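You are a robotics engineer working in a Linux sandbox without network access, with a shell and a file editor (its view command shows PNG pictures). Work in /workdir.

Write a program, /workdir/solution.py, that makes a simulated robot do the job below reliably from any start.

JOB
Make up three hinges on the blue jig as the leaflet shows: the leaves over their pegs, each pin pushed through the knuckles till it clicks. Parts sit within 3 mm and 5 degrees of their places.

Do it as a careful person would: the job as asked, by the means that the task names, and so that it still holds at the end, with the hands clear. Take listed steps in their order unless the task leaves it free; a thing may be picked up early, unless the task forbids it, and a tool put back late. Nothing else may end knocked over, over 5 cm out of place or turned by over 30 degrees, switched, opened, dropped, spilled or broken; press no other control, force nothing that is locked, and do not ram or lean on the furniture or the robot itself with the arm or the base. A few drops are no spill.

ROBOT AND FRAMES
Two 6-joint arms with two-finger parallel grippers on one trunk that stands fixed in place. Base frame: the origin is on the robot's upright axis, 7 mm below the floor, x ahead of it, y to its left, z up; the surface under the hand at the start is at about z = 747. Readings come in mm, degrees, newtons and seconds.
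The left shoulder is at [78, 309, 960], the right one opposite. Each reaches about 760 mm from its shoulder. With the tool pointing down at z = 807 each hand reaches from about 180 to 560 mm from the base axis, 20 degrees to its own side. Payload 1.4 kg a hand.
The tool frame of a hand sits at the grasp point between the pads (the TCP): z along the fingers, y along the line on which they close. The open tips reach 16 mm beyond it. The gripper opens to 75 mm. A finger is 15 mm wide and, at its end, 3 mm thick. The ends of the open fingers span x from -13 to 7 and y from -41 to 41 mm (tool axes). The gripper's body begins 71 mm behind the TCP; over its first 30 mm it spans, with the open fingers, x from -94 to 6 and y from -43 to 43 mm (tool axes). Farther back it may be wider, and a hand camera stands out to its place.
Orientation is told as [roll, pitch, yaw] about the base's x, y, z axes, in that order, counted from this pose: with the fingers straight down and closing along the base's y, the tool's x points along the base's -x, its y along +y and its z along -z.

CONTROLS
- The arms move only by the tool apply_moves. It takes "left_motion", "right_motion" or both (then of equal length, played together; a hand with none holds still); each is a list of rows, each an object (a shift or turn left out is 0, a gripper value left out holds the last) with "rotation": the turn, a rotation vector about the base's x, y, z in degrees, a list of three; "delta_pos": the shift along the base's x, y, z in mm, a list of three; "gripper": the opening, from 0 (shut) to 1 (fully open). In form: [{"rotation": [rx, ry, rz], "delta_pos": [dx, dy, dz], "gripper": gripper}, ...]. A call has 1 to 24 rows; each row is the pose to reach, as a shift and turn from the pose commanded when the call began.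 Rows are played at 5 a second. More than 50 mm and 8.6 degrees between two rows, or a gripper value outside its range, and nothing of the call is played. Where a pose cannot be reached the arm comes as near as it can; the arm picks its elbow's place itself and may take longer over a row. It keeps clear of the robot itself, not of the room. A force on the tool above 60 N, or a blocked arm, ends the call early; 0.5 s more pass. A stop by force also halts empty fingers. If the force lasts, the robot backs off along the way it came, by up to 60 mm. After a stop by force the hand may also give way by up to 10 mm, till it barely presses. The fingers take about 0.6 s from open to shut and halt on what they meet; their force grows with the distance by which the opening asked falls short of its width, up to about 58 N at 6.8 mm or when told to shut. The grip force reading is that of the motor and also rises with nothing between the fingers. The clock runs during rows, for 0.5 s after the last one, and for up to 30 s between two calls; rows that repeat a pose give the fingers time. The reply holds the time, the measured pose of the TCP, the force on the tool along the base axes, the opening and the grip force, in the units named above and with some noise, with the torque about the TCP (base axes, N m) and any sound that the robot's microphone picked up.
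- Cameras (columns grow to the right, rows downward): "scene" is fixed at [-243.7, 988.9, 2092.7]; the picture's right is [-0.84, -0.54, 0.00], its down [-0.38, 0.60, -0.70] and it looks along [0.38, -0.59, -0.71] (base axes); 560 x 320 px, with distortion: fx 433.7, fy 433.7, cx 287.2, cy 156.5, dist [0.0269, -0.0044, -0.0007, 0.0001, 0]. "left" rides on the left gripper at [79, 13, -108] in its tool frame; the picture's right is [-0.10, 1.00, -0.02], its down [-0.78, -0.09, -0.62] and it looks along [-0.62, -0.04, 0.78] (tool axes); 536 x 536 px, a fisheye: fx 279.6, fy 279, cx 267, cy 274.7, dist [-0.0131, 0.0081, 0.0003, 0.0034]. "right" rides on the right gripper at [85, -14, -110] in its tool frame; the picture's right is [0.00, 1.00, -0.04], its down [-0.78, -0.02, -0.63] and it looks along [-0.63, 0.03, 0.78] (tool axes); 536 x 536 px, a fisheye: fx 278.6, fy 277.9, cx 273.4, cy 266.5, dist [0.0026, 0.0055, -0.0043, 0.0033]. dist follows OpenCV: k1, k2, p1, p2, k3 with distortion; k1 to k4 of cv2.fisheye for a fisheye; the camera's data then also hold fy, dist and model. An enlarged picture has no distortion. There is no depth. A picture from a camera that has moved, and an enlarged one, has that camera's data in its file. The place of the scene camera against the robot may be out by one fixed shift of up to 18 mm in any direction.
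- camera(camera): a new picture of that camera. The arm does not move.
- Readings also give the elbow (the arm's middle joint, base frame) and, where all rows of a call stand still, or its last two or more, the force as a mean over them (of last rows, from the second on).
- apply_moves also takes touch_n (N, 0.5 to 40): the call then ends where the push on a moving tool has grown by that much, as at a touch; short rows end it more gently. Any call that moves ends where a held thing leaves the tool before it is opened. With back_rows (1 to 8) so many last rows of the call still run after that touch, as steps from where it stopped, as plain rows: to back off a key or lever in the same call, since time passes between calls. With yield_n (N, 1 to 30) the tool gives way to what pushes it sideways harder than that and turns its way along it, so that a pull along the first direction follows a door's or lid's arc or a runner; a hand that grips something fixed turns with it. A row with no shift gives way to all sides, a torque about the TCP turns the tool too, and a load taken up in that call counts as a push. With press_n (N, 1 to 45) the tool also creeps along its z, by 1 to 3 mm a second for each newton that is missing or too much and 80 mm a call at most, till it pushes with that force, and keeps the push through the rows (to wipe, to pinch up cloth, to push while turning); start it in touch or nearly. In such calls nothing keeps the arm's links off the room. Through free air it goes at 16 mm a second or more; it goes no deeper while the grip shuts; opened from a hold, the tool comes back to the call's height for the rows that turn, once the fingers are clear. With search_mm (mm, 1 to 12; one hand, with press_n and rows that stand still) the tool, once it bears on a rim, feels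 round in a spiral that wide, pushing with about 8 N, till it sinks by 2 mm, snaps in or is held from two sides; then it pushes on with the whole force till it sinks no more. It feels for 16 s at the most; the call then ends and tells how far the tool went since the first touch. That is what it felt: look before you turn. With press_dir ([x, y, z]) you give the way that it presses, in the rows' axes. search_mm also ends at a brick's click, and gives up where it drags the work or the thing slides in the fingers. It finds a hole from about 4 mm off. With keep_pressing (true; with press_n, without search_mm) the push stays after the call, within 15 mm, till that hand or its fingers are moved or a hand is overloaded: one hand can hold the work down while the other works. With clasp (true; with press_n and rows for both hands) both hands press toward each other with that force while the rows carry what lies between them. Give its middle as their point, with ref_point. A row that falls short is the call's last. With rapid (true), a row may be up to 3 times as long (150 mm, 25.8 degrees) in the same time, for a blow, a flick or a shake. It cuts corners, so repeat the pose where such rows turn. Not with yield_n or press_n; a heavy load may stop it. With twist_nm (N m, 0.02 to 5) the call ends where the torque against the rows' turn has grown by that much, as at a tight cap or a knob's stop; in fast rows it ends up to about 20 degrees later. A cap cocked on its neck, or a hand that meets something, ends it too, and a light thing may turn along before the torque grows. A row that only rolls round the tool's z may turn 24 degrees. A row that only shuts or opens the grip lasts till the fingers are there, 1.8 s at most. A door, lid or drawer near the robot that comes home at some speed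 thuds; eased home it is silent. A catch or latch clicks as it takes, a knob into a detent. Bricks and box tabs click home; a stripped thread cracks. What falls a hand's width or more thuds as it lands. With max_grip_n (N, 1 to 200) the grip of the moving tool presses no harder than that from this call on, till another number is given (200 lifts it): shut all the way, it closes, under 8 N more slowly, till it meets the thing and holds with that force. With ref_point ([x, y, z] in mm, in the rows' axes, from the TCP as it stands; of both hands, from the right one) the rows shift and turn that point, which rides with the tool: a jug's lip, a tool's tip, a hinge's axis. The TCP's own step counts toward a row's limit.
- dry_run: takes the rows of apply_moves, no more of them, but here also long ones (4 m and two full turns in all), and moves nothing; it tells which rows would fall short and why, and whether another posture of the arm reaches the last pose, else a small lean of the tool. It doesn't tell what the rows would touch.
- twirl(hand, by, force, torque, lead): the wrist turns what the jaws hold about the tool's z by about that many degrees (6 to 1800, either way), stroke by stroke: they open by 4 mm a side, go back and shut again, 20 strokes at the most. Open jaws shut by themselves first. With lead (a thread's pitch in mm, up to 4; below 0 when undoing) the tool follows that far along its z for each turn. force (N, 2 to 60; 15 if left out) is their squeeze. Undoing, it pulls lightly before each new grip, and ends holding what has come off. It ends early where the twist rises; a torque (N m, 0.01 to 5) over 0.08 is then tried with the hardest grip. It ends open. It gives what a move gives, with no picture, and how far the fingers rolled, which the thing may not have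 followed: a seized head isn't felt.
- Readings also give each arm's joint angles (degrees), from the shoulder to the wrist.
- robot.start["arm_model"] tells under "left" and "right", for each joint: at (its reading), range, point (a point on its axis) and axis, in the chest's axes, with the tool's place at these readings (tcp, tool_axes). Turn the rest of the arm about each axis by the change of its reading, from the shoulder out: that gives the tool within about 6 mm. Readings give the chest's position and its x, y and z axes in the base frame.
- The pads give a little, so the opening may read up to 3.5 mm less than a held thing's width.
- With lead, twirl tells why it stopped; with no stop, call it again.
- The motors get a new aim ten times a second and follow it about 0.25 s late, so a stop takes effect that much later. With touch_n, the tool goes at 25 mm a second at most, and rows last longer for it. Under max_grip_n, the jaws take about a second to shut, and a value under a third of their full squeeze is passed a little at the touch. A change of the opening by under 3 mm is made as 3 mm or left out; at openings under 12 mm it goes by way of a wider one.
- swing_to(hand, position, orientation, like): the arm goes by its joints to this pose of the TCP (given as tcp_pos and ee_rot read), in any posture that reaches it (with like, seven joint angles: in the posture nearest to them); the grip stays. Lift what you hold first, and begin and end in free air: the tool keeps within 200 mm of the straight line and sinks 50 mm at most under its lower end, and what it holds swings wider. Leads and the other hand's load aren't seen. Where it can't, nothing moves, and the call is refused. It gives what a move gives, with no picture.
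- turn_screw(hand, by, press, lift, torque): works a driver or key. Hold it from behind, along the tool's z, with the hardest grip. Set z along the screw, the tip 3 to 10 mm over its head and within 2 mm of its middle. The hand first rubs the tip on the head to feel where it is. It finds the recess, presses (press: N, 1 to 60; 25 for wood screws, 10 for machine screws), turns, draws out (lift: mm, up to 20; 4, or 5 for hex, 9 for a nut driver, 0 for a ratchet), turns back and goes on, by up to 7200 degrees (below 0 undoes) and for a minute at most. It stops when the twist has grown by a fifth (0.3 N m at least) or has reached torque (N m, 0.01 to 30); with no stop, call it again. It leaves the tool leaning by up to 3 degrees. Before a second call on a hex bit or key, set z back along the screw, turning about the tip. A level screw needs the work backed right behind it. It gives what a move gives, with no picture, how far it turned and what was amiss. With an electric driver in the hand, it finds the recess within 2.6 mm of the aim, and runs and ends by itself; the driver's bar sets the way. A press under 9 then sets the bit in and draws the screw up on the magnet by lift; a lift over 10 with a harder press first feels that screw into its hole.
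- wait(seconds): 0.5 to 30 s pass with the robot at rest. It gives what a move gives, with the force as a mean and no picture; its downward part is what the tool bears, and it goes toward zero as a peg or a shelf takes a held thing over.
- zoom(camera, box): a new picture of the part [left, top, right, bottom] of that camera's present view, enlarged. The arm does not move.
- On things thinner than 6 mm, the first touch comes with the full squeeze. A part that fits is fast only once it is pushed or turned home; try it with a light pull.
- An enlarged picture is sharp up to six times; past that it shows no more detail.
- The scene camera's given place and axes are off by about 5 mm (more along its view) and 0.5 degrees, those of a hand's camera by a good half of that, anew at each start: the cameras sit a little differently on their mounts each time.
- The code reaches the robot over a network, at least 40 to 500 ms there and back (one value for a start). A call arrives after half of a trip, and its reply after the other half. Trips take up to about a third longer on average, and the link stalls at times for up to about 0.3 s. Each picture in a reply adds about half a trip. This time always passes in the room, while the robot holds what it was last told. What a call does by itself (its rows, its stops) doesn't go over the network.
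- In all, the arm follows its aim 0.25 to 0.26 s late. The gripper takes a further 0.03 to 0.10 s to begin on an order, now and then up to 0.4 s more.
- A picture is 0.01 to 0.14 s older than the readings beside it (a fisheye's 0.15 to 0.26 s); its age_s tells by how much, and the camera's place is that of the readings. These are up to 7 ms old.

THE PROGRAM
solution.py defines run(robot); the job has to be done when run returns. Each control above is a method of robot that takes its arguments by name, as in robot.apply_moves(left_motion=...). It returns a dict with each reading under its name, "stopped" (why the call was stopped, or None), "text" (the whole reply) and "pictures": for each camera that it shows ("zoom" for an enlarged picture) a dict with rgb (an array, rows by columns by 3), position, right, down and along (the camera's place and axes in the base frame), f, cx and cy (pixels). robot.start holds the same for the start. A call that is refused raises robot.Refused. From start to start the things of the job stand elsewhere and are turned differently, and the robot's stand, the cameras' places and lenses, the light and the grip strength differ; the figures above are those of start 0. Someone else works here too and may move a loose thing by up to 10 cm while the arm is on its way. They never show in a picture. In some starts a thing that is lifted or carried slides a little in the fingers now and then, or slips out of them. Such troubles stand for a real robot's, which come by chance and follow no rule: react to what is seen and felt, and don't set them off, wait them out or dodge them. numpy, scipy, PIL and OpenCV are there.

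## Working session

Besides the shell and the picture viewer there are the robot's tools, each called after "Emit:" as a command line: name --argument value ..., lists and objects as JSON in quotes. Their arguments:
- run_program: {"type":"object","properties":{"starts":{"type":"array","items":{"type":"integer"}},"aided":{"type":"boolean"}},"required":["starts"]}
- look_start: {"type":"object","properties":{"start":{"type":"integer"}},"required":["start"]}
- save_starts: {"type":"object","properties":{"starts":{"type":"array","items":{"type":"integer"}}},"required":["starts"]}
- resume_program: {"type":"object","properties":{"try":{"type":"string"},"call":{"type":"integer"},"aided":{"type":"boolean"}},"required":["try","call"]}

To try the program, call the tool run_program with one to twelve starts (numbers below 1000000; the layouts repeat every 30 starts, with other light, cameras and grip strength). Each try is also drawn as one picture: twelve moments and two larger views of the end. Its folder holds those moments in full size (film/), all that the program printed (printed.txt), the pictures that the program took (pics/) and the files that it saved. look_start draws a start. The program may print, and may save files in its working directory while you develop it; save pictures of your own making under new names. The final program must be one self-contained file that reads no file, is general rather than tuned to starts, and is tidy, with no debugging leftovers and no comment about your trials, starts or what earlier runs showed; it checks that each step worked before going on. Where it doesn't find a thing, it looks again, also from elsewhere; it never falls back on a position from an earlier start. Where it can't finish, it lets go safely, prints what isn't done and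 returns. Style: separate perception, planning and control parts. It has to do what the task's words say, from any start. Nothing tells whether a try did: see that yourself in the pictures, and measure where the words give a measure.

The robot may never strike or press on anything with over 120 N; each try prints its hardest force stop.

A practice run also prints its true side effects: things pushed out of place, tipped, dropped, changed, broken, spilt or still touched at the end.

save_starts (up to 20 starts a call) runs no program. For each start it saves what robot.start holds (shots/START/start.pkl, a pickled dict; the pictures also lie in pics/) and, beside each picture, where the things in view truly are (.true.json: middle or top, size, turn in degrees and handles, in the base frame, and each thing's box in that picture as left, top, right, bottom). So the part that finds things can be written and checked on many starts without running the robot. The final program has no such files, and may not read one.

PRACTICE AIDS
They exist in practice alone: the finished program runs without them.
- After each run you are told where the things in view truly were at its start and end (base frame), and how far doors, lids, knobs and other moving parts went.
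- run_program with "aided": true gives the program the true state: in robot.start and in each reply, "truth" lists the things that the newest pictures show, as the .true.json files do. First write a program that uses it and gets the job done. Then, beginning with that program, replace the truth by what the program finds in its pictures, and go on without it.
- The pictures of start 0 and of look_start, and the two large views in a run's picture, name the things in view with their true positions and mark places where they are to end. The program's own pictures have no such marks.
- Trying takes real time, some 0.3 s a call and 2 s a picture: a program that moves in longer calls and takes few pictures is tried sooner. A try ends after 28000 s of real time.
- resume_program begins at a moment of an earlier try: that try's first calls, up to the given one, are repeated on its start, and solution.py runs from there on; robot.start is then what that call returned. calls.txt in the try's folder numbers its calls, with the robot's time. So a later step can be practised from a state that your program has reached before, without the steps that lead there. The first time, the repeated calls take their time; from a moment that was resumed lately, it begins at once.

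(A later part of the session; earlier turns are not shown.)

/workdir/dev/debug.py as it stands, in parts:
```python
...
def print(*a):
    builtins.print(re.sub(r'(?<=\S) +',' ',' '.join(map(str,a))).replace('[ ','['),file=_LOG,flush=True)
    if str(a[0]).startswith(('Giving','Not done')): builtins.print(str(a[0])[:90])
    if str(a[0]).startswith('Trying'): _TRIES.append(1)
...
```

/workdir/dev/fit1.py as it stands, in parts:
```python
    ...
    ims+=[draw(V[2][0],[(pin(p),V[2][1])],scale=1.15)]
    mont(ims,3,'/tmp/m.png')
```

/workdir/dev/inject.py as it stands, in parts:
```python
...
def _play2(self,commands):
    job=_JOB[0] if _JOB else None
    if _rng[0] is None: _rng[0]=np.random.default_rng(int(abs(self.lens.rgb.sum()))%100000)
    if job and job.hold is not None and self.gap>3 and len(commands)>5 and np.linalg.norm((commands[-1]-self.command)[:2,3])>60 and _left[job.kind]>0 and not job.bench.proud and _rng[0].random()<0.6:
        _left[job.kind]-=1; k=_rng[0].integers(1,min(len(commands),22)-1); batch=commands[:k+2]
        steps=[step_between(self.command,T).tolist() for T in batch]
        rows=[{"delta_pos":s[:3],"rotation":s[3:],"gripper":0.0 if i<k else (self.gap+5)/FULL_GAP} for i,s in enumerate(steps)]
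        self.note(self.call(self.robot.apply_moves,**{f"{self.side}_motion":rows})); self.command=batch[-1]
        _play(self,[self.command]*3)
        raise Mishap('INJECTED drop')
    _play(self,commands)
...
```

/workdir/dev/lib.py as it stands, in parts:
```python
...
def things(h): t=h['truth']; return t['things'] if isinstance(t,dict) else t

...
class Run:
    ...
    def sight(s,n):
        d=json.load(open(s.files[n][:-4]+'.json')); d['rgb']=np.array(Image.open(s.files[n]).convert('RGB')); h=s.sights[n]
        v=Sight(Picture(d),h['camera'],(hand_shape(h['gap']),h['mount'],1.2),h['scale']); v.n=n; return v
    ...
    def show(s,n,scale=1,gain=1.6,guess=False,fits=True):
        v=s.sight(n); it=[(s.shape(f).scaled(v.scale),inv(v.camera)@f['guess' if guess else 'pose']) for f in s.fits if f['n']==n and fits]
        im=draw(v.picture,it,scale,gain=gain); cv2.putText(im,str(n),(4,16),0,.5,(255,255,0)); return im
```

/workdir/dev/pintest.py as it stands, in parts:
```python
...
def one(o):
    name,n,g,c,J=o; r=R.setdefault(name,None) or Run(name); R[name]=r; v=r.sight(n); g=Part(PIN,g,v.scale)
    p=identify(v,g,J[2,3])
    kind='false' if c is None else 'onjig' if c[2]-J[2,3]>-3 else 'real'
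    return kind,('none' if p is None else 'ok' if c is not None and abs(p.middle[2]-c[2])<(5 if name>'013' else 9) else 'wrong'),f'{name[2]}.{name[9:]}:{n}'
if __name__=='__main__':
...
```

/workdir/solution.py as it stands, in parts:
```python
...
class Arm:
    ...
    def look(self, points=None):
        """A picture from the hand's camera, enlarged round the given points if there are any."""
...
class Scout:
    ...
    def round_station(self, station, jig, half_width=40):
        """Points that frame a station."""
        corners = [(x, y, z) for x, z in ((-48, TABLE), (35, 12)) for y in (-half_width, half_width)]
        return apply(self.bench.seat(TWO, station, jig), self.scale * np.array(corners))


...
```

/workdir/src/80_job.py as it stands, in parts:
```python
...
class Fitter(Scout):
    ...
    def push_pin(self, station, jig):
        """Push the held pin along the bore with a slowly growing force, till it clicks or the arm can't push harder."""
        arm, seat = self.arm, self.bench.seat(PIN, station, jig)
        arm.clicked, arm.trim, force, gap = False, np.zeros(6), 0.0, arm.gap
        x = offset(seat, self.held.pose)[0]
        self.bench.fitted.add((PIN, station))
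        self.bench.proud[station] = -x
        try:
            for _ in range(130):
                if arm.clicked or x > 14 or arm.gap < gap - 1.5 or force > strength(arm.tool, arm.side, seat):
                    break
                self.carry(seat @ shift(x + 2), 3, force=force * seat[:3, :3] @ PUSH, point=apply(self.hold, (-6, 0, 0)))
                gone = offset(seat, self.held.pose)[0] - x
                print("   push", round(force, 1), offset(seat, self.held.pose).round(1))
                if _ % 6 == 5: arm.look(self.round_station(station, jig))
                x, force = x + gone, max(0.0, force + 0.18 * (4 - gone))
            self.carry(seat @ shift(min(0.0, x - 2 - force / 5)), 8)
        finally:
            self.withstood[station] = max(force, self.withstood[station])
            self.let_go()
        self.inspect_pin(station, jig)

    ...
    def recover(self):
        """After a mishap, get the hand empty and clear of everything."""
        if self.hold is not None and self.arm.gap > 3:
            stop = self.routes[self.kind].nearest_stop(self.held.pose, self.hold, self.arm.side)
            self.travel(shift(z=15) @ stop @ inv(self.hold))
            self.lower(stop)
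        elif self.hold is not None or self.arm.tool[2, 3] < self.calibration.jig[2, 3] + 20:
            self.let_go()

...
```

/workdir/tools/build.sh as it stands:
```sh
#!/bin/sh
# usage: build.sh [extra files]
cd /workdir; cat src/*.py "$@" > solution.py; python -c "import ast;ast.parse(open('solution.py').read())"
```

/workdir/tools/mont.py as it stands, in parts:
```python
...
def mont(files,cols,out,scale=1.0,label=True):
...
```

View /workdir/runs/016_start6/film.png

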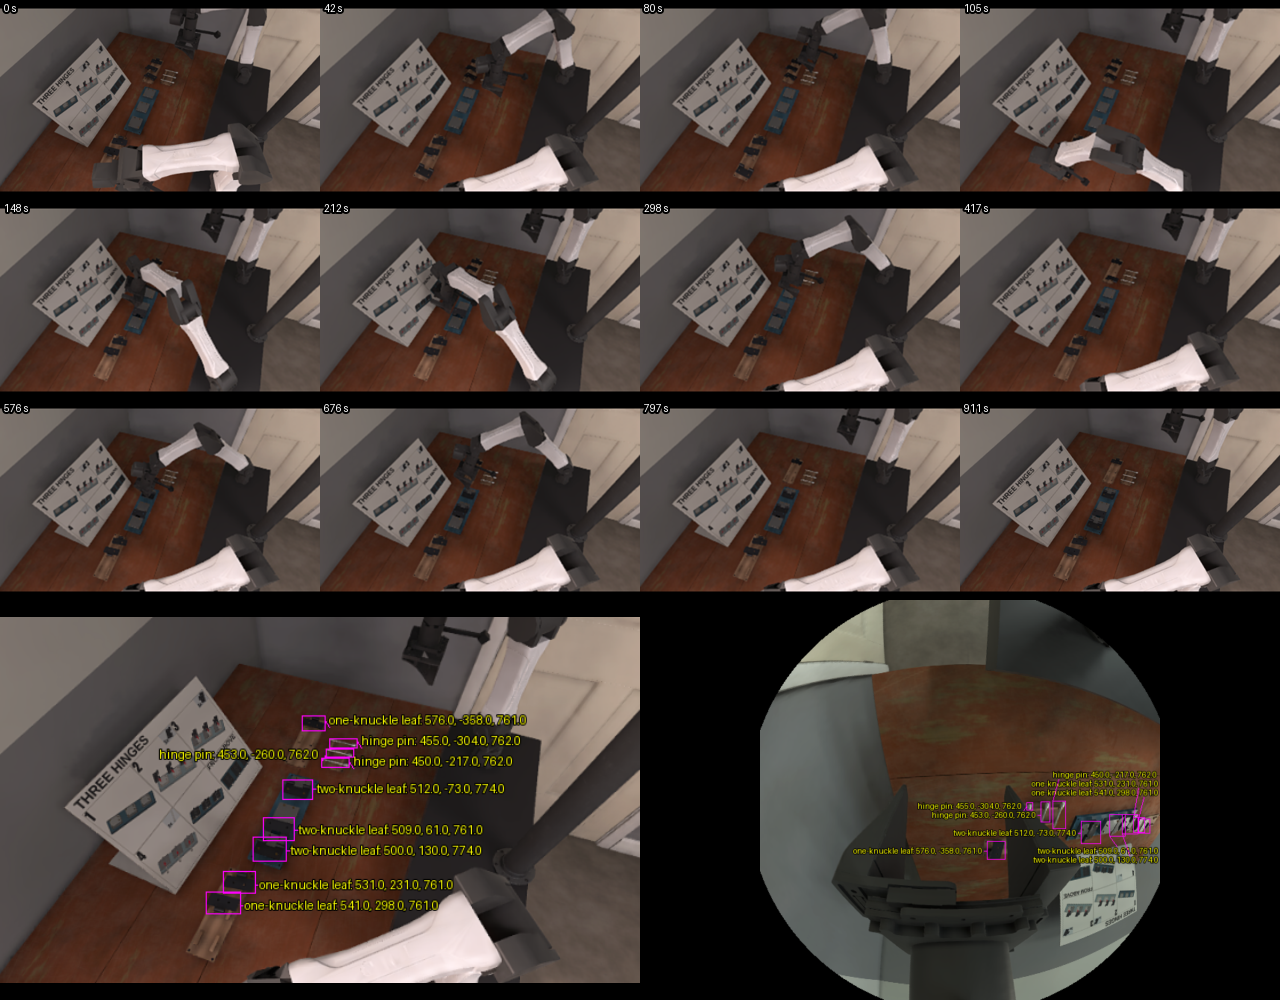

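```bash
cd /workdir && ls runs | tr '\n' ' '; echo; grep -n -B3 -A4 'left the tool' runs/0*/dev.txt | grep -v 'push\|fine' | cut -c6-220 | head -120
```

```text
002_start1 003_start4 004_start4 005_start4 006_start4 007_start4 008_start0 008_start1 008_start10 008_start11 008_start14 008_start2 008_start3 008_start5 008_start6 008_start7 008_start8 008_start9 009_start0 009_start5 009_start8 010_start0 010_start1 010_start2 011_start0 011_start1 011_start2 011_start3 012_start3 012_start4 012_start5 012_start6 012_start7 012_start8 013_start0 013_start10 013_start4 013_start7 013_start8 013_start9 014_start10 015_start10 015_start14 015_start3 015_start4 015_start5 015_start9 016_start1 016_start11 016_start12 016_start13 016_start15 016_start16 016_start2 016_start6 
012_start4/dev.txt-48-   pre [ 0.2  0.1  0.4  0.1 -0.1  0.1]
012_start4/dev.txt-49-   at [ 0.5  0.8  0.4  0.1 -0.1  0.2] [ 0.3 -0.3 -0.3 -0.   0.2  0.2]
012_start4/dev.txt-50-[186-197] 300s pick one right p20 at [  42.  -278.8  -11.2   -1.2   -0.5    0.2] gap-width -1.0 hold [-0.  -0.3  0.3  0.1 -0.3 -0. ] one88 one88 one86 one88
012_start4/dev.txt:51:      [198] stopped in row 4 (right hand): the held thing left the tool; the commanded pose is now the measured one ['stopped in row 4 (right hand): the held thing left the tool; the commanded 
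012_start4/dev.txt-52-MISHAP the one-knuckle leaf is not seen in the hand
012_start4/dev.txt-53-[198-202] 307s place_leaf one 1 jig70 one28 one38
012_start4/dev.txt-54-Traceback (most recent call last):
012_start4/dev.txt-55-  File "solution.py", line 1257, in run

013_start4/dev.txt-148-[467-470] 679s place_pin right j67 h90 j0 j0
013_start4/dev.txt-149-Trying again: the jig does not look as it should
013_start4/dev.txt-150-[472-479] 692s lower [-115 -100 -18 0 0 8] -> [-113 -98 -20 0 -1 9] 
013_start4/dev.txt:151:      [494] ['stopped in row 6 (left hand): the held thing left the tool; the commanded pose is now the measured one']
013_start4/dev.txt-152-[480-494] 718s pick hin left p15 at [-148 3 -19 0 0 8] gap-width -11.1 hold [-1. 0.7 -0.1 -0.1 0.1 0.3] h80 h79
013_start4/dev.txt:153:Trying again: stopped in row 6 (left hand): the held thing left the tool; the commanded pose is now the measured one
013_start4/dev.txt-154-[497-499] 723s scan left h68 h87
013_start4/dev.txt-155-[500-501] 727s scan left 
013_start4/dev.txt-156-[502-506] 730s scan left h40 h36 h58 h58 h59 h91
013_start4/dev.txt-157-[507-508] 738s scan left 

015_start10/dev.txt-12-   seated? 0.89 [-0.2 0.2 0.4 -0.3 0.1 -0.3]
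015_start10/dev.txt-13-[106-124] 180s place_leaf two right j71 t90 j64 j78 j82 t89
015_start10/dev.txt-14-[125-134] 198s pick two left p30 at [45 205 -11 0 1 -1] gap-width -1.0 hold [-0.3 0. 0.2 0. -0. -0.1] t85 t83 t82
015_start10/dev.txt:15:      [135] ['stopped in row 7 (left hand): the held thing left the tool; the commanded pose is now the measured one']
015_start10/dev.txt-16-[135-135] 201s place_leaf two middle 
015_start10/dev.txt:17:Trying again: stopped in row 7 (left hand): the held thing left the tool; the commanded pose is now the measured one
015_start10/dev.txt-18-[139-140] 206s scan left two[16 156 -18 -1 -9 -27] t69 t68
015_start10/dev.txt-19-[141-149] 220s pick two left p30 at [16 156 -18 -1 -9 -27] gap-width -1.0 hold [-0.9 0.1 0.5 0. 0.2 0. ] t77 t81 t80
015_start10/dev.txt-21-   seated? 0.8 [-0.4 0. 0.2 0. 0. 0.1]

015_start10/dev.txt-29-   seated? 0.74 [-0.5 -0.5 -0. -0. -0. 0. ]
015_start10/dev.txt-30-[204-220] 317s place_leaf one right j67 o83 j61 j79 j82 o74
015_start10/dev.txt-31-[221-229] 328s pick one right p35 at [44 -350 -10 0 0 0] gap-width -0.8 hold [0.8 -0.4 0.5 -0.2 -0.1 0.3] o89 o92 o88
015_start10/dev.txt:32:      [230] ['stopped in row 9 (right hand): the held thing left the tool; the commanded pose is now the measured one']
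015_start10/dev.txt-33-[230-230] 332s place_leaf one middle 
015_start10/dev.txt:34:Trying again: stopped in row 9 (right hand): the held thing left the tool; the commanded pose is now the measured one
015_start10/dev.txt-35-[234-235] 337s scan right one[29 -232 -8 15 0 1] o82
015_start10/dev.txt-36-[236-254] 360s pick one right p30 at [29 -232 -8 15 0 1] gap-width 8.5 hold None o84 o84 o11
015_start10/dev.txt-37-Trying again: the one-knuckle leaf has moved
015_start10/dev.txt-38-[258-259] 366s scan right one[33 -217 -12 0 0 -9] o89

015_start4/dev.txt-20-   seated? 0.78 [0. -0.2 -0.1 -0.2 -0. -0.1]
015_start4/dev.txt-21-[152-170] 272s place_leaf one middle j71 o80 j67 j82 j80 o78
015_start4/dev.txt:22:      [178] ['stopped in row 6 (right hand): the held thing left the tool; the commanded pose is now the measured one']
015_start4/dev.txt-23-[171-178] 284s pick one right p20 at [40 -210 -13 -1 0 0] gap-width -40.9 hold [0.6 -0.4 0.1 -0. -0.1 -0.1] o87 o87
015_start4/dev.txt:24:Trying again: stopped in row 6 (right hand): the held thing left the tool; the commanded pose is now the measured one
015_start4/dev.txt-25-[181-188] 298s pick one right p20 at [40 -354 -11 -1 0 0] gap-width -1.1 hold [1.1 -0.6 1.1 -0.9 -0.3 0.1] o87 o85 o86
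015_start4/dev.txt-28-   seated? 0.71 [-0.1 -0.1 0.4 0.1 0.3 0.1]

016_start11/dev.txt-26-   seated? 0.83 [-0.6 0.3 0.4 -0.2 0.2 -0.2]
016_start11/dev.txt-27-[156-174] 320s place_leaf two right j67 t85 j72 j82 j84 t83
016_start11/dev.txt-28-[175-185] 343s pick two right p25 at [61 -354 -15 0 1 164] gap-width -1.0 hold [0.3 0.1 -0.7 0.1 -0.1 -0.1] t88 t88 t87
016_start11/dev.txt:29:      [186] ['stopped in row 6 (right hand): the held thing left the tool; the commanded pose is now the measured one']
016_start11/dev.txt:30:Trying again: stopped in row 6 (right hand): the held thing left the tool; the commanded pose is now the measured one
016_start11/dev.txt-31-[190-191] 351s scan right two[20 -307 -23 1 3 174] t69 t69
016_start11/dev.txt-32-[192-242] 445s pick two right p20 at [20 -307 -23 1 3 174] gap-width 1.6 hold None t78 t81 t81 t80 t84
016_start11/dev.txt-33-Trying again: the fingers do not close on the two-knuckle leaf
016_start11/dev.txt-34-[246-247] 456s scan right two[21 -303 -23 1 1 175] t71 t71

016_start11/dev.txt-130-[1171-1173] 2057s scan left o56 o63 o36 o45
016_start11/dev.txt-131-[1175-1179] 2066s scan left two[20 42 -15 29 0 0] t55 o64 o40 o44 o45 o68 t39 t79
016_start11/dev.txt-132-[1180-1192] 2092s pick two left p25 at [20 42 -15 29 0 0] gap-width -1.0 hold [1.8 0.3 -2.5 7.6 0.6 0.1] t80 t89 t46 t85
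016_start11/dev.txt:133:      [1193] ['stopped in row 4 (left hand): the held thing left the tool; the commanded pose is now the measured one']
016_start11/dev.txt-134-[1193-1193] 2095s place_leaf two middle 
016_start11/dev.txt:135:Trying again: stopped in row 4 (left hand): the held thing left the tool; the commanded pose is now the measured one
016_start11/dev.txt-136-[1197-1198] 2102s scan left two[31 35 -15 -13 1 0] t42 t65
016_start11/dev.txt-137-[1201-1204] 2108s scan left t39 o52 t39 t48 o39 o48
016_start11/dev.txt-138-[1199-1204] 2108s pick two left p15 at [31 35 -15 -13 1 0] gap-width 45.0 hold None t48 t58 t39 o52 t39 t48 o39 o48
016_start11/dev.txt-139-Trying again: the two-knuckle leaf does not lie where it was seen

016_start16/dev.txt-12-   seated? 0.87 [-0.1 -0.1 -0.1 0.1 -0.1 0.1]
016_start16/dev.txt-13-[95-109] 172s place_leaf two middle j69 t89 j67 j77 j80 t87
016_start16/dev.txt:14:      [116] ['stopped in row 7 (left hand): the held thing left the tool; the commanded pose is now the measured one']
016_start16/dev.txt-15-[110-116] 184s pick two left p35 at [54 193 -15 1 0 2] gap-width -30.0 hold [1.1 0.6 0.1 -0.1 -0.1 0.1] t82 t83
016_start16/dev.txt:16:Trying again: stopped in row 7 (left hand): the held thing left the tool; the commanded pose is now the measured one
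016_start16/dev.txt-17-[120-121] 190s scan left two[49 198 -14 0 0 2] t85
016_start16/dev.txt-18-[122-134] 207s pick two left p35 at [49 198 -14 0 0 2] gap-width -1.2 hold [0.1 -0. 1.7 -0. 0. 0.1] t81 t81 t81
016_start16/dev.txt-20-   seated? 0.84 [-0.3 -0.1 0.3 -0.1 -0.1 0.1]
```

```bash
cd /workdir && cat > dev/drops.py <<'EOF'
exec(open('/workdir/dev/lib.py').read())
np.set_printoptions(precision=1,suppress=True,linewidth=200)
r=Run('016_start6')
for n in sorted(r.calls):
    name,kw,rep=r.calls[n]
    if rep.get('truth') and n>73:
        for t in things(rep): print(t)
        break
EOF
python dev/drops.py; cat dev/pinset.py | head -30
```

```text
{'name': 'two-knuckle leaf', 'centre': [509.0, 53.0, 764.0], 'size': [43.0, 12.0, 73.0], 'yaw': 93.0, 'tilt': 90, 'foot_top_z': [750.0, 779.0]}
{'name': 'one-knuckle leaf', 'centre': [541.0, 298.0, 761.0], 'size': [43.0, 12.0, 73.0], 'yaw': -82.0, 'tilt': 90, 'foot_top_z': [756.0, 767.0]}
{'name': 'two-knuckle leaf', 'centre': [581.0, -283.0, 761.0], 'size': [43.0, 12.0, 73.0], 'yaw': 84.0, 'tilt': 90, 'foot_top_z': [756.0, 767.0]}
{'name': 'one-knuckle leaf', 'centre': [576.0, -358.0, 761.0], 'size': [43.0, 12.0, 73.0], 'yaw': 91.0, 'tilt': 90, 'foot_top_z': [756.0, 767.0]}
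{'name': 'two-knuckle leaf', 'centre': [560.0, -216.0, 761.0], 'size': [43.0, 12.0, 73.0], 'yaw': 78.0, 'tilt': 90, 'foot_top_z': [756.0, 767.0]}
{'name': 'one-knuckle leaf', 'centre': [531.0, 231.0, 761.0], 'size': [43.0, 12.0, 73.0], 'yaw': 101.0, 'tilt': 90, 'foot_top_z': [756.0, 767.0]}
{'name': 'hinge pin', 'centre': [450.0, -217.0, 762.0], 'size': [12.0, 12.0, 85.0], 'yaw': -87.0, 'tilt': 90, 'foot_top_z': [755.0, 768.0]}
{'name': 'hinge pin', 'centre': [453.0, -260.0, 762.0], 'size': [12.0, 12.0, 85.0], 'yaw': -87.0, 'tilt': 90, 'foot_top_z': [756.0, 768.0]}
{'name': 'hinge pin', 'centre': [455.0, -304.0, 762.0], 'size': [12.0, 12.0, 85.0], 'yaw': -87.0, 'tilt': 90, 'foot_top_z': [756.0, 768.0]}
{'name': 'hinge leaflet', 'centre': [757.0, 92.0, 883.0], 'size': [443.0, 203.0, 280.0], 'yaw': -91.0, 'tilt': 0, 'foot_top_z': [743.0, 1023.0]}
exec(open('/workdir/dev/lib.py').read())
def true_jig(r):
    # from the leaves once all six are placed
    for n in sorted(r.sights)[::-1]:
        t=r.calls[n][2].get('truth') or []
        two=[x for x in t if x['name']==TWO]; one=[x for x in t if x['name']==ONE]
        if len(two)==3 and len(one)==3:
            c=np.array([x['centre'] for x in two+one]); m=c.mean(0)
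            if np.ptp(c[:,2])<2 and np.linalg.norm(c-m,axis=1).max()<130:
                d=np.linalg.svd(c-m)[2][0]; d*=np.sign(d[1]); return flat(m[0],m[1],m[2]-KNUCKLE*r.sights[n]['scale'],np.degrees(np.arctan2(-d[0],d[1])))
if __name__=='__main__':
  out=[]
  for d in sorted(glob.glob('/workdir/runs/01[23]_start*')):
    r=Run(os.path.basename(d)); J=true_jig(r)
    if J is None: print('skip',d); continue
    cnt={}
    for n,h in r.sights.items():
        fs=[f for f in r.fits if f['n']==n and f['name']==PIN]
        if not fs or not h['zoom'] or h['gap']<60 or fs[0]['others']: continue
        g=Part(PIN,fs[0]['guess'],h['scale']); M=h['jig']@inv(J); best=None
        for x in r.calls[n][2]['truth']:
            if x['name']==PIN:
                c=apply(M,x['centre']); e=h['camera'][:3,3]; u=unit(g.middle-e); miss=np.linalg.norm(np.cross(c-e,u))
                dy=abs(wrap(2*(x['yaw']+90+heading(M)-heading(g.pose))))/2
                if miss<16 and dy<15: best=c
        key=(None if best is None else tuple((best//30).astype(int)),tuple((h['camera'][:3,3]//25).astype(int))); cnt[key]=cnt.get(key,0)+1
        if cnt[key]<=2: out.append((os.path.basename(d),n,g.pose,best,h['jig']))
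  pickle.dump(out,open('/tmp/pinset.pkl','wb')); print(len(out),sum(o[3] is not None for o in out))
```

```bash
cd /workdir && cat > dev/drops.py <<'EOF'
exec(open('/workdir/dev/lib.py').read())
np.set_printoptions(precision=1,suppress=True,linewidth=200)
ims=[]
for d in sorted(glob.glob('/workdir/runs/01[56]_start*')):
    name=os.path.basename(d); r=Run(name)
    txt=open(d+'/dev.txt').read().split('\n')
    for i,l in enumerate(txt):
        if l.startswith('Trying') and ('INJECTED' in l or 'left the tool' in l):
            nxt=[x for x in txt[i+1:] if re.match(r'\[\d+-',x)][0]
            n=int(re.match(r'\[(\d+)',nxt).group(1))
            n=min(k for k in r.sights if k>=n)
            print(name,n,'REAL' if 'left the' in l else 'inj ',nxt[:120])
            v=r.sight(n)
            if not r.sights[n]['zoom']:
                im=r.show(n,1,1.8,fits=False)[100:400,118:418].copy(); cv2.putText(im,f'{name[9:]}:{n}',(4,16),0,.5,(255,255,0)); ims.append(im)
mont(ims[:20],5,'/tmp/m.png'); mont(ims[20:],5,'/tmp/m2.png')
EOF
python dev/drops.py
```

```text
015_start10 139 REAL [139-140] 206s scan left two[16 156 -18 -1 -9 -27] t69 t68
015_start10 234 REAL [234-235] 337s scan right one[29 -232 -8 15 0 1] o82
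015_start4 182 REAL [181-188] 298s pick one right p20 at [40 -354 -11 -1 0 0] gap-width -1.1 hold [1.1 -0.6 1.1 -0.9 -0.3 0.1] o87 o85 o86
016_start1 104 inj  [104-105] 152s scan right two[-21 -254 -27 8 -8 -89] t73 t72
016_start1 124 inj  [124-125] 181s scan right two[-33 -205 -23 2 -4 -48] t84
016_start1 293 inj  [293-294] 442s scan right one[6 -66 -4 -170 -1 0] o61 o72
016_start1 313 inj  [313-316] 471s scan right one[30 -151 -17 15 0 0] o61 o64 o46 o56 o83
016_start11 70 inj  [70-75] 122s scan left o37 o58 o36 o41 o40 o51 o39 o48 t34 o69
016_start11 92 inj  [92-98] 165s scan left o63 o78 t47 o67 o38 o49 o32 o45 o38 o47 o41 o51
016_start11 190 REAL [190-191] 351s scan right two[20 -307 -23 1 3 174] t69 t69
016_start11 1197 REAL [1197-1198] 2102s scan left two[31 35 -15 -13 1 0] t42 t65
016_start12 70 inj  [70-71] 123s scan left two[45 207 -13 0 0 0] t81
016_start12 113 inj  [113-114] 185s scan left two[108 42 -26 0 0 -55] t86
016_start13 105 inj  [105-106] 147s scan left two[6 168 -26 14 0 -1] t78
016_start13 255 inj  [255-256] 370s scan right one[29 -243 -10 177 20 0] o60 o82
016_start15 72 inj  [72-73] 103s scan left two[16 158 -25 10 0 -3] t75
016_start15 92 inj  [92-93] 129s scan left two[2 -65 -5 -16 0 0] t40 t80
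016_start16 120 REAL [120-121] 190s scan left two[49 198 -14 0 0 2] t85
016_start16 182 inj  [182-183] 277s scan right one[16 -161 -25 -10 1 16] o87
016_start16 225 inj  [225-226] 341s scan right one[11 -258 -10 133 92 8] o58 o78
016_start2 73 inj  [73-74] 128s scan right two[30 -177 -25 19 1 2] t85
016_start2 93 inj  [93-94] 155s scan right two[12 -180 -25 18 0 1] t82
016_start2 199 inj  [199-200] 308s scan right one[43 -287 -13 0 0 16] o75
016_start2 214 inj  [214-215] 329s scan right one[12 -278 -11 -6 -25 4] o86
016_start2 317 inj  [317-318] 484s scan right h13 h24 h12 h25 h13 h21 h12 h23 h11 h20 h11 h26 h11 h37
016_start2 863 inj  [863-864] 1240s scan right h31 h20 h23 h21 h32 h21 h23 h22 h36 h19 h28 h23 h41 h42
016_start6 74 inj  [74-80] 118s scan left o34 o68 o37 o46 o37 o46 o38 o49 t33 t51 t37 t47
016_start6 188 inj  [188-189] 328s scan right two[24 -200 -13 0 0 174] t84
```

View /tmp/m.png

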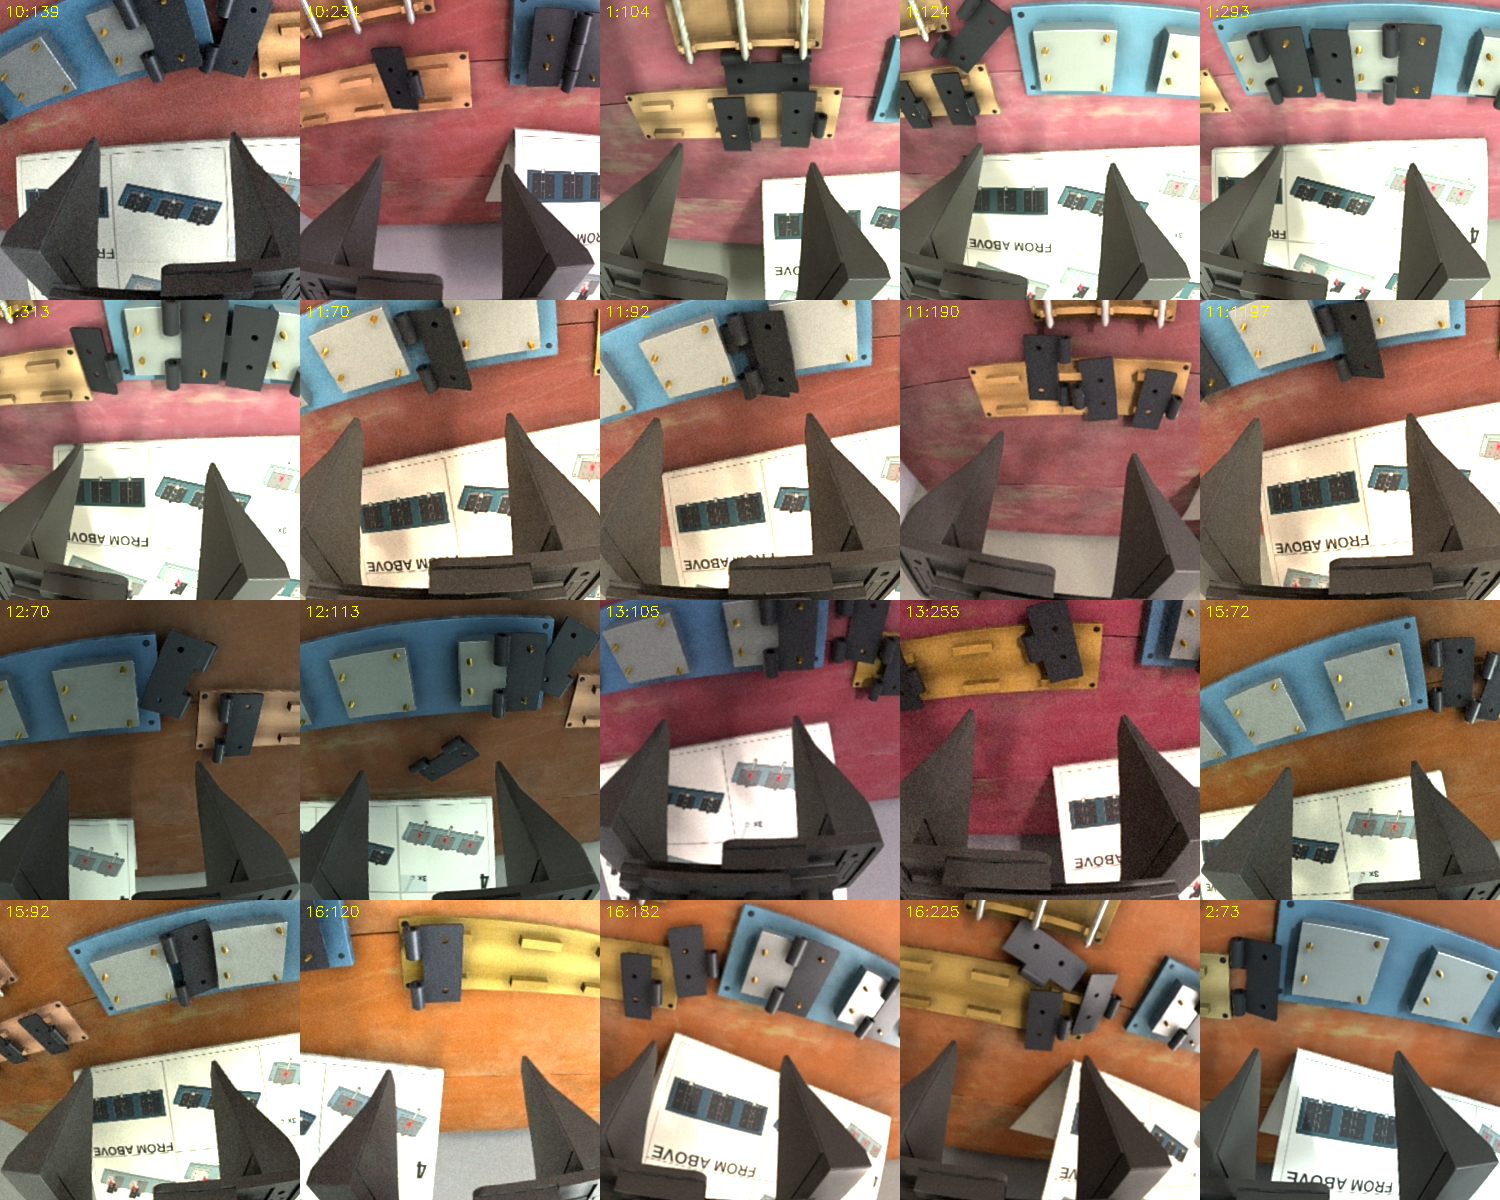

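```bash
cd /workdir && python - <<'EOF'
import re
p='src/80_job.py'; t=open(p).read()
t=t.replace("                if _ % 6 == 5: arm.look(self.round_station(station, jig))\n","")
t=re.sub(r'(?m)^(\s*print\("   .*)$',r'\1  #dbg',t)
t=t.replace('''        """After a mishap, get the hand empty and clear of everything."""
        if self.hold is not None and self.arm.gap > 3:''','''        """After a mishap, get the hand empty and clear of everything."""
        if self.kind is None:
            return
        if self.hold is not None and self.arm.gap > 3:''')
open(p,'w').write(t)
open('tools/build.sh','w').write('''#!/bin/sh
# usage: build.sh [extra files]; with none, the final file (lines marked #dbg left out)
cd /workdir
if [ $# -eq 0 ]; then cat src/*.py | grep -v '#dbg$' > solution.py; else cat src/*.py "$@" > solution.py; fi
python -c "import ast;ast.parse(open('solution.py').read())"
''')
EOF
tools/build.sh; grep -c dbg src/80_job.py solution.py; grep -n print solution.py
```

```text
src/80_job.py:6
solution.py:0
1568:                print(f"Trying again: {mishap}")
1588:        print(f"Giving up: {mishap}")
1592:            print(f"Not done: the {kind} of the {station} hinge")
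1594:        print(f"Not done: the pin of the {station} hinge sticks out by {out:.0f} mm")
```

Emit:
run_program --starts '[17,18,19,37]'

```text
start 17: the program ran to its end; ended at 921 s after 536 calls; force stops 0; side effects: none; picture: runs/017_start17/film.png
truly, at the start (base frame, mm): two-knuckle leaf middle [596.0, -237.0, 760.0], turned 105.0 degrees; one-knuckle leaf middle [456.0, 348.0, 760.0], turned 116.0 degrees; two-knuckle leaf middle [484.0, 279.0, 760.0], turned -75.0 degrees; one-knuckle leaf middle [631.0, -304.0, 760.0], turned -67.0 degrees; two-knuckle leaf middle [502.0, 209.0, 760.0], turned -75.0 degrees; one-knuckle leaf middle [651.0, -372.0, 760.0], turned -73.0 degrees; hinge pin middle [506.0, -257.0, 760.0], turned -75.0 degrees; hinge pin middle [516.0, -297.0, 760.0], turned -75.0 degrees; hinge pin middle [527.0, -338.0, 760.0], turned -75.0 degrees
truly, at the end (base frame, mm): two-knuckle leaf middle [537.0, -99.0, 771.0], turned -75.0 degrees; one-knuckle leaf middle [544.0, -128.0, 771.0], turned -75.0 degrees; two-knuckle leaf middle [486.0, 91.0, 771.0], turned -75.0 degrees; one-knuckle leaf middle [519.0, -33.0, 771.0], turned -75.0 degrees; two-knuckle leaf middle [511.0, -4.0, 771.0], turned -75.0 degrees; one-knuckle leaf middle [494.0, 62.0, 771.0], turned -75.0 degrees; hinge pin middle [534.0, -115.0, 771.0], turned -75.0 degrees; hinge pin middle [509.0, -20.0, 771.0], turned -75.0 degrees; hinge pin middle [484.0, 75.0, 771.0], turned -73.0 degrees
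Trying again: stopped in row 6 (right hand): the held thing left the tool; the commanded pose is now the measured one
Trying again: stopped in row 6 (right hand): the held thing left the tool; the commanded pose is now the measured one

start 18: the program ran to its end; ended at 652 s after 412 calls; force stops 0; side effects: none; picture: runs/017_start18/film.png
truly, at the start (base frame, mm): two-knuckle leaf middle [573.0, -337.0, 751.0], turned 96.0 degrees; one-knuckle leaf middle [503.0, 223.0, 751.0], turned -69.0 degrees; two-knuckle leaf middle [504.0, 380.0, 751.0], turned 93.0 degrees; one-knuckle leaf middle [566.0, -265.0, 751.0], turned -84.0 degrees; two-knuckle leaf middle [559.0, -197.0, 751.0], turned -82.0 degrees; one-knuckle leaf middle [496.0, 293.0, 751.0], turned -82.0 degrees; hinge pin middle [439.0, -224.0, 751.0], turned -83.0 degrees; hinge pin middle [444.0, -266.0, 751.0], turned -83.0 degrees; hinge pin middle [449.0, -308.0, 751.0], turned -83.0 degrees
truly, at the end (base frame, mm): two-knuckle leaf middle [471.0, 122.0, 762.0], turned -83.0 degrees; one-knuckle leaf middle [484.0, -5.0, 762.0], turned -83.0 degrees; two-knuckle leaf middle [492.0, -72.0, 762.0], turned -84.0 degrees; one-knuckle leaf middle [495.0, -102.0, 762.0], turned -84.0 degrees; two-knuckle leaf middle [481.0, 25.0, 762.0], turned -83.0 degrees; one-knuckle leaf middle [473.0, 92.0, 762.0], turned -84.0 degrees; hinge pin middle [465.0, 106.0, 762.0], turned -83.0 degrees; hinge pin middle [487.0, -88.0, 762.0], turned -84.0 degrees; hinge pin middle [475.0, 9.0, 762.0], turned -83.0 degrees

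start 19: the program ran to its end; ended at 618 s after 417 calls; force stops 0; side effects: none; picture: runs/017_start19/film.png
truly, at the start (base frame, mm): two-knuckle leaf middle [533.0, 392.0, 765.0], turned -91.0 degrees; one-knuckle leaf middle [616.0, -173.0, 765.0], turned -91.0 degrees; two-knuckle leaf middle [546.0, 325.0, 765.0], turned -97.0 degrees; one-knuckle leaf middle [627.0, -242.0, 765.0], turned -95.0 degrees; two-knuckle leaf middle [556.0, 264.0, 765.0], turned -98.0 degrees; one-knuckle leaf middle [638.0, -327.0, 765.0], turned -81.0 degrees; hinge pin middle [503.0, -207.0, 766.0], turned -81.0 degrees; hinge pin middle [510.0, -249.0, 766.0], turned -81.0 degrees; hinge pin middle [516.0, -292.0, 766.0], turned -81.0 degrees
truly, at the end (base frame, mm): two-knuckle leaf middle [550.0, -56.0, 777.0], turned -81.0 degrees; one-knuckle leaf middle [555.0, -86.0, 777.0], turned -81.0 degrees; two-knuckle leaf middle [519.0, 143.0, 777.0], turned -81.0 degrees; one-knuckle leaf middle [540.0, 13.0, 777.0], turned -81.0 degrees; two-knuckle leaf middle [535.0, 43.0, 777.0], turned -81.0 degrees; one-knuckle leaf middle [524.0, 112.0, 777.0], turned -81.0 degrees; hinge pin middle [515.0, 127.0, 777.0], turned -81.0 degrees; hinge pin middle [546.0, -72.0, 777.0], turned -81.0 degrees; hinge pin middle [530.0, 27.0, 777.0], turned -81.0 degrees

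start 37: the program ran to its end; ended at 684 s after 422 calls; force stops 0; side effects: none; picture: runs/017_start37/film.png
truly, at the start (base frame, mm): two-knuckle leaf middle [580.0, 214.0, 749.0], turned -98.0 degrees; one-knuckle leaf middle [536.0, -364.0, 749.0], turned -94.0 degrees; two-knuckle leaf middle [569.0, 153.0, 749.0], turned -94.0 degrees; one-knuckle leaf middle [543.0, -429.0, 749.0], turned -85.0 degrees; two-knuckle leaf middle [574.0, 90.0, 749.0], turned -96.0 degrees; one-knuckle leaf middle [527.0, -508.0, 749.0], turned -94.0 degrees; hinge pin middle [421.0, -359.0, 750.0], turned -94.0 degrees; hinge pin middle [418.0, -404.0, 750.0], turned -94.0 degrees; hinge pin middle [416.0, -448.0, 750.0], turned -94.0 degrees
truly, at the end (base frame, mm): two-knuckle leaf middle [500.0, -226.0, 762.0], turned -94.0 degrees; one-knuckle leaf middle [505.0, -154.0, 762.0], turned -93.0 degrees; two-knuckle leaf middle [513.0, -19.0, 762.0], turned -93.0 degrees; one-knuckle leaf middle [498.0, -258.0, 762.0], turned -94.0 degrees; two-knuckle leaf middle [507.0, -123.0, 762.0], turned -93.0 degrees; one-knuckle leaf middle [511.0, -51.0, 762.0], turned -94.0 degrees; hinge pin middle [505.0, -34.0, 762.0], turned -93.0 degrees; hinge pin middle [499.0, -138.0, 762.0], turned -93.0 degrees; hinge pin middle [492.0, -242.0, 762.0], turned -94.0 degrees
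```

```bash
cd /workdir && cp solution.py dev/fallback_017.py && ls runs/017_start17 && cat runs/017_start17/printed.txt && tail -3 runs/017_start17/calls.txt && ls dev && sed -n 1,40p dev/fit2.py | cut -c1-200; cat tools/ed.py
```

```text
calls.txt
film
film.png
pics
printed.txt
solution.py
Trying again: stopped in row 6 (right hand): the held thing left the tool; the commanded pose is now the measured one
Trying again: stopped in row 6 (right hand): the held thing left the tool; the commanded pose is now the measured one
534 912.1 s zoom
535 919.0 s apply_moves
536 920.8 s apply_moves
aid.py
cal1.py
cal2.py
debug.py
drops.py
exp1.py
expl.py
fallback_017.py
find1.py
find2.py
find3.py
find4.py
find5.py
fit1.py
fit2.py
fit3.py
fit4.py
fit5.py
fit6.py
fit7.py
fit8.py
gamma.py
inject.py
kin.py
lag.py
lag2.py
layouts.py
lib.py
pinset.py
pintest.py
plan1.py
pushall.py
pushlog.py
shapefit.py
small.py
stiff.py
strong.py
exec(open('/workdir/dev/shapefit.py').read())
def rpose(r,side): return pose(Rotation.from_euler('xyz',r[side+'_ee_rot'],degrees=True).as_matrix()@FINGERS_DOWN,r[side+'_tcp_pos'])
def shots(run):
    L=pickle.load(open(f'/workdir/runs/{run}/log.pkl','rb')); out=[]; last={}
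    for tag,cmd,r in L:
        for s in SIDES:
            if s+'_tcp_pos' in r: last[s]=r
        if tag.startswith('pic') and tag[4:] in SIDES:
            (k,p),=r['pictures'].items(); s=tag[4:]
            out.append(dict(side=s,kind=k,data=p,tool=rpose(last[s],s),gap=last[s][s+'_finger_gap'],cmd=cmd[s],truth=L[0][2].get('truth')))
    return out
def fingers(p,gap):
    S=[]
    for g in (-1,1):
        y=gap/2+p['dy']
        S.append(Block([(x,g*(y+t),z) for x,t,z in [(p['x0'],0,16),(6,0,16),(p['x0'],p['t0'],16),(6,p['t0'],16),(p['x2'],p['i1'],2),(6,p['i1'],2),(p['x2'],p['t1'],2),(6,p['t1'],2)]]))
    return Shape(S,.5)
FP=dict(dy=0,x0=-1,t0=2.5,x2=-14,t1=6,i1=0)
if __name__=='__main__':
    ims=[]
    for s in (5,11):
        H=shots(f'008_start{s}')
        for i in (3,5,23):
            h=H[i]; pc=Picture(h['data']); print(h['gap'],pc.focal,(inv(h['tool'])@pc.read_pose)[:3,3])
            ims.append(draw(pc,[(fingers(FP,h['gap']),inv(pc.read_pose)@h['tool'])],1.2,gain=2))
    mont(ims,3,'/tmp/m.png')
def edit(p,*pairs):
    s=open(p).read()
    for a,b in pairs:
        assert s.count(a)==1,(p,a,s.count(a)); s=s.replace(a,b)
    open(p,'w').write(s)
def between(p,a,b,new):
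    s=open(p).read(); i=s.index(a); j=s.index(b,i) if b else len(s); open(p,'w').write(s[:i]+new+s[j:])
```

```bash
cd /workdir && cat dev/layouts.py | cut -c1-220; sed -n 1,60p dev/shapefit.py | grep -n -A14 'def draw\|def mont' | cut -c1-200; ls runs/016_start6/pics | head -8; cat runs/016_start6/pics/$(ls runs/016_start6/pics | grep json | sed -n 20p) | head -c 900
```

```text
import json
def layout(s):
    th={}
    for f in glob.glob(f'/workdir/shots/{s}/pics/*.true.json')+glob.glob(f'/workdir/shots/{s}/*.true.json'):
        d=json.load(open(f)); th.update({tuple(t['centre']):t for t in (d['things'] if isinstance(d,dict) else d) if 'centre' in t})
    th=[t for t in th.values() if t['name'] in SHAPES]; pins=sorted([t for t in th if t['name']==PIN],key=lambda t:t['centre'][1])
    if len(pins)<3: return None
    b=Bench(); c=b.calibration; c.scale=sc=pins[1]['size'][2]/81; c.jig=flat(*pins[1]['centre'],pins[1]['yaw']+90)@shift(63.7*sc,261.5*sc,5.5*sc)
    b.loose=[Part(t['name'],flat(*t['centre'],t['yaw']+90)@shift(*(-sc*np.mean(EXTENT[t['name']],1))),sc) for t in th]; b.racks=[p.middle for p in b.loose]
    return b
11:def draw(pic,items,scale=2,crop=None,gain=1.0):
12-    im=cv2.resize(np.clip(pic.rgb*gain,0,255).astype(np.uint8),None,fx=scale,fy=scale,interpolation=cv2.INTER_CUBIC); U=[]
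13-    for sh,T in items:
14-        P,D,O=sh.edges(inv(T)[:3,3]); uv=(pic.project(apply(T,P))+.5)*scale-.5; U.append(uv)
15-        for u,o in zip(uv,O):
16-            if np.abs(u).max()<5000: cv2.circle(im,(int(u[0]*16),int(u[1]*16)),16,(0,255,0) if o else (0,200,255),-1,cv2.LINE_AA,4)
17-    if crop:
18-        U=np.concatenate(U); c=((U.min(0)+U.max(0))/2).astype(int); c=np.clip(c,crop//2,np.array(im.shape[1::-1])-crop//2); im=im[c[1]-crop//2:c[1]+crop//2,c[0]-crop//2:c[0]+crop//2]
19-    return im
20-def fitshape(make,par,free,views,reaches=(10,6,4,3,2,2),prior=0.02):
21-    # views: list of [pic,T]; joint fit of the free shape values and all poses
22-    for reach in reaches:
23-        sh=make(par); rows=[];dat=[]
24-        shs=[make({**par,k:par[k]+1e-3}) for k in free]
25-        for vi,(pic,T) in enumerate(views):
000_left.json
000_left.png
000_right.json
000_right.png
000_scene.json
000_scene.png
004_left.json
004_left.png
{"position": [397.6, -152.4, 945.8], "right": [-0.7124, 0.6986, 0.0676], "down": [0.5425, 0.4871, 0.6844], "along": [0.4453, 0.5242, -0.726], "f": 503.6, "cx": 333.5, "cy": 360.1, "age_s": 0.159}
```

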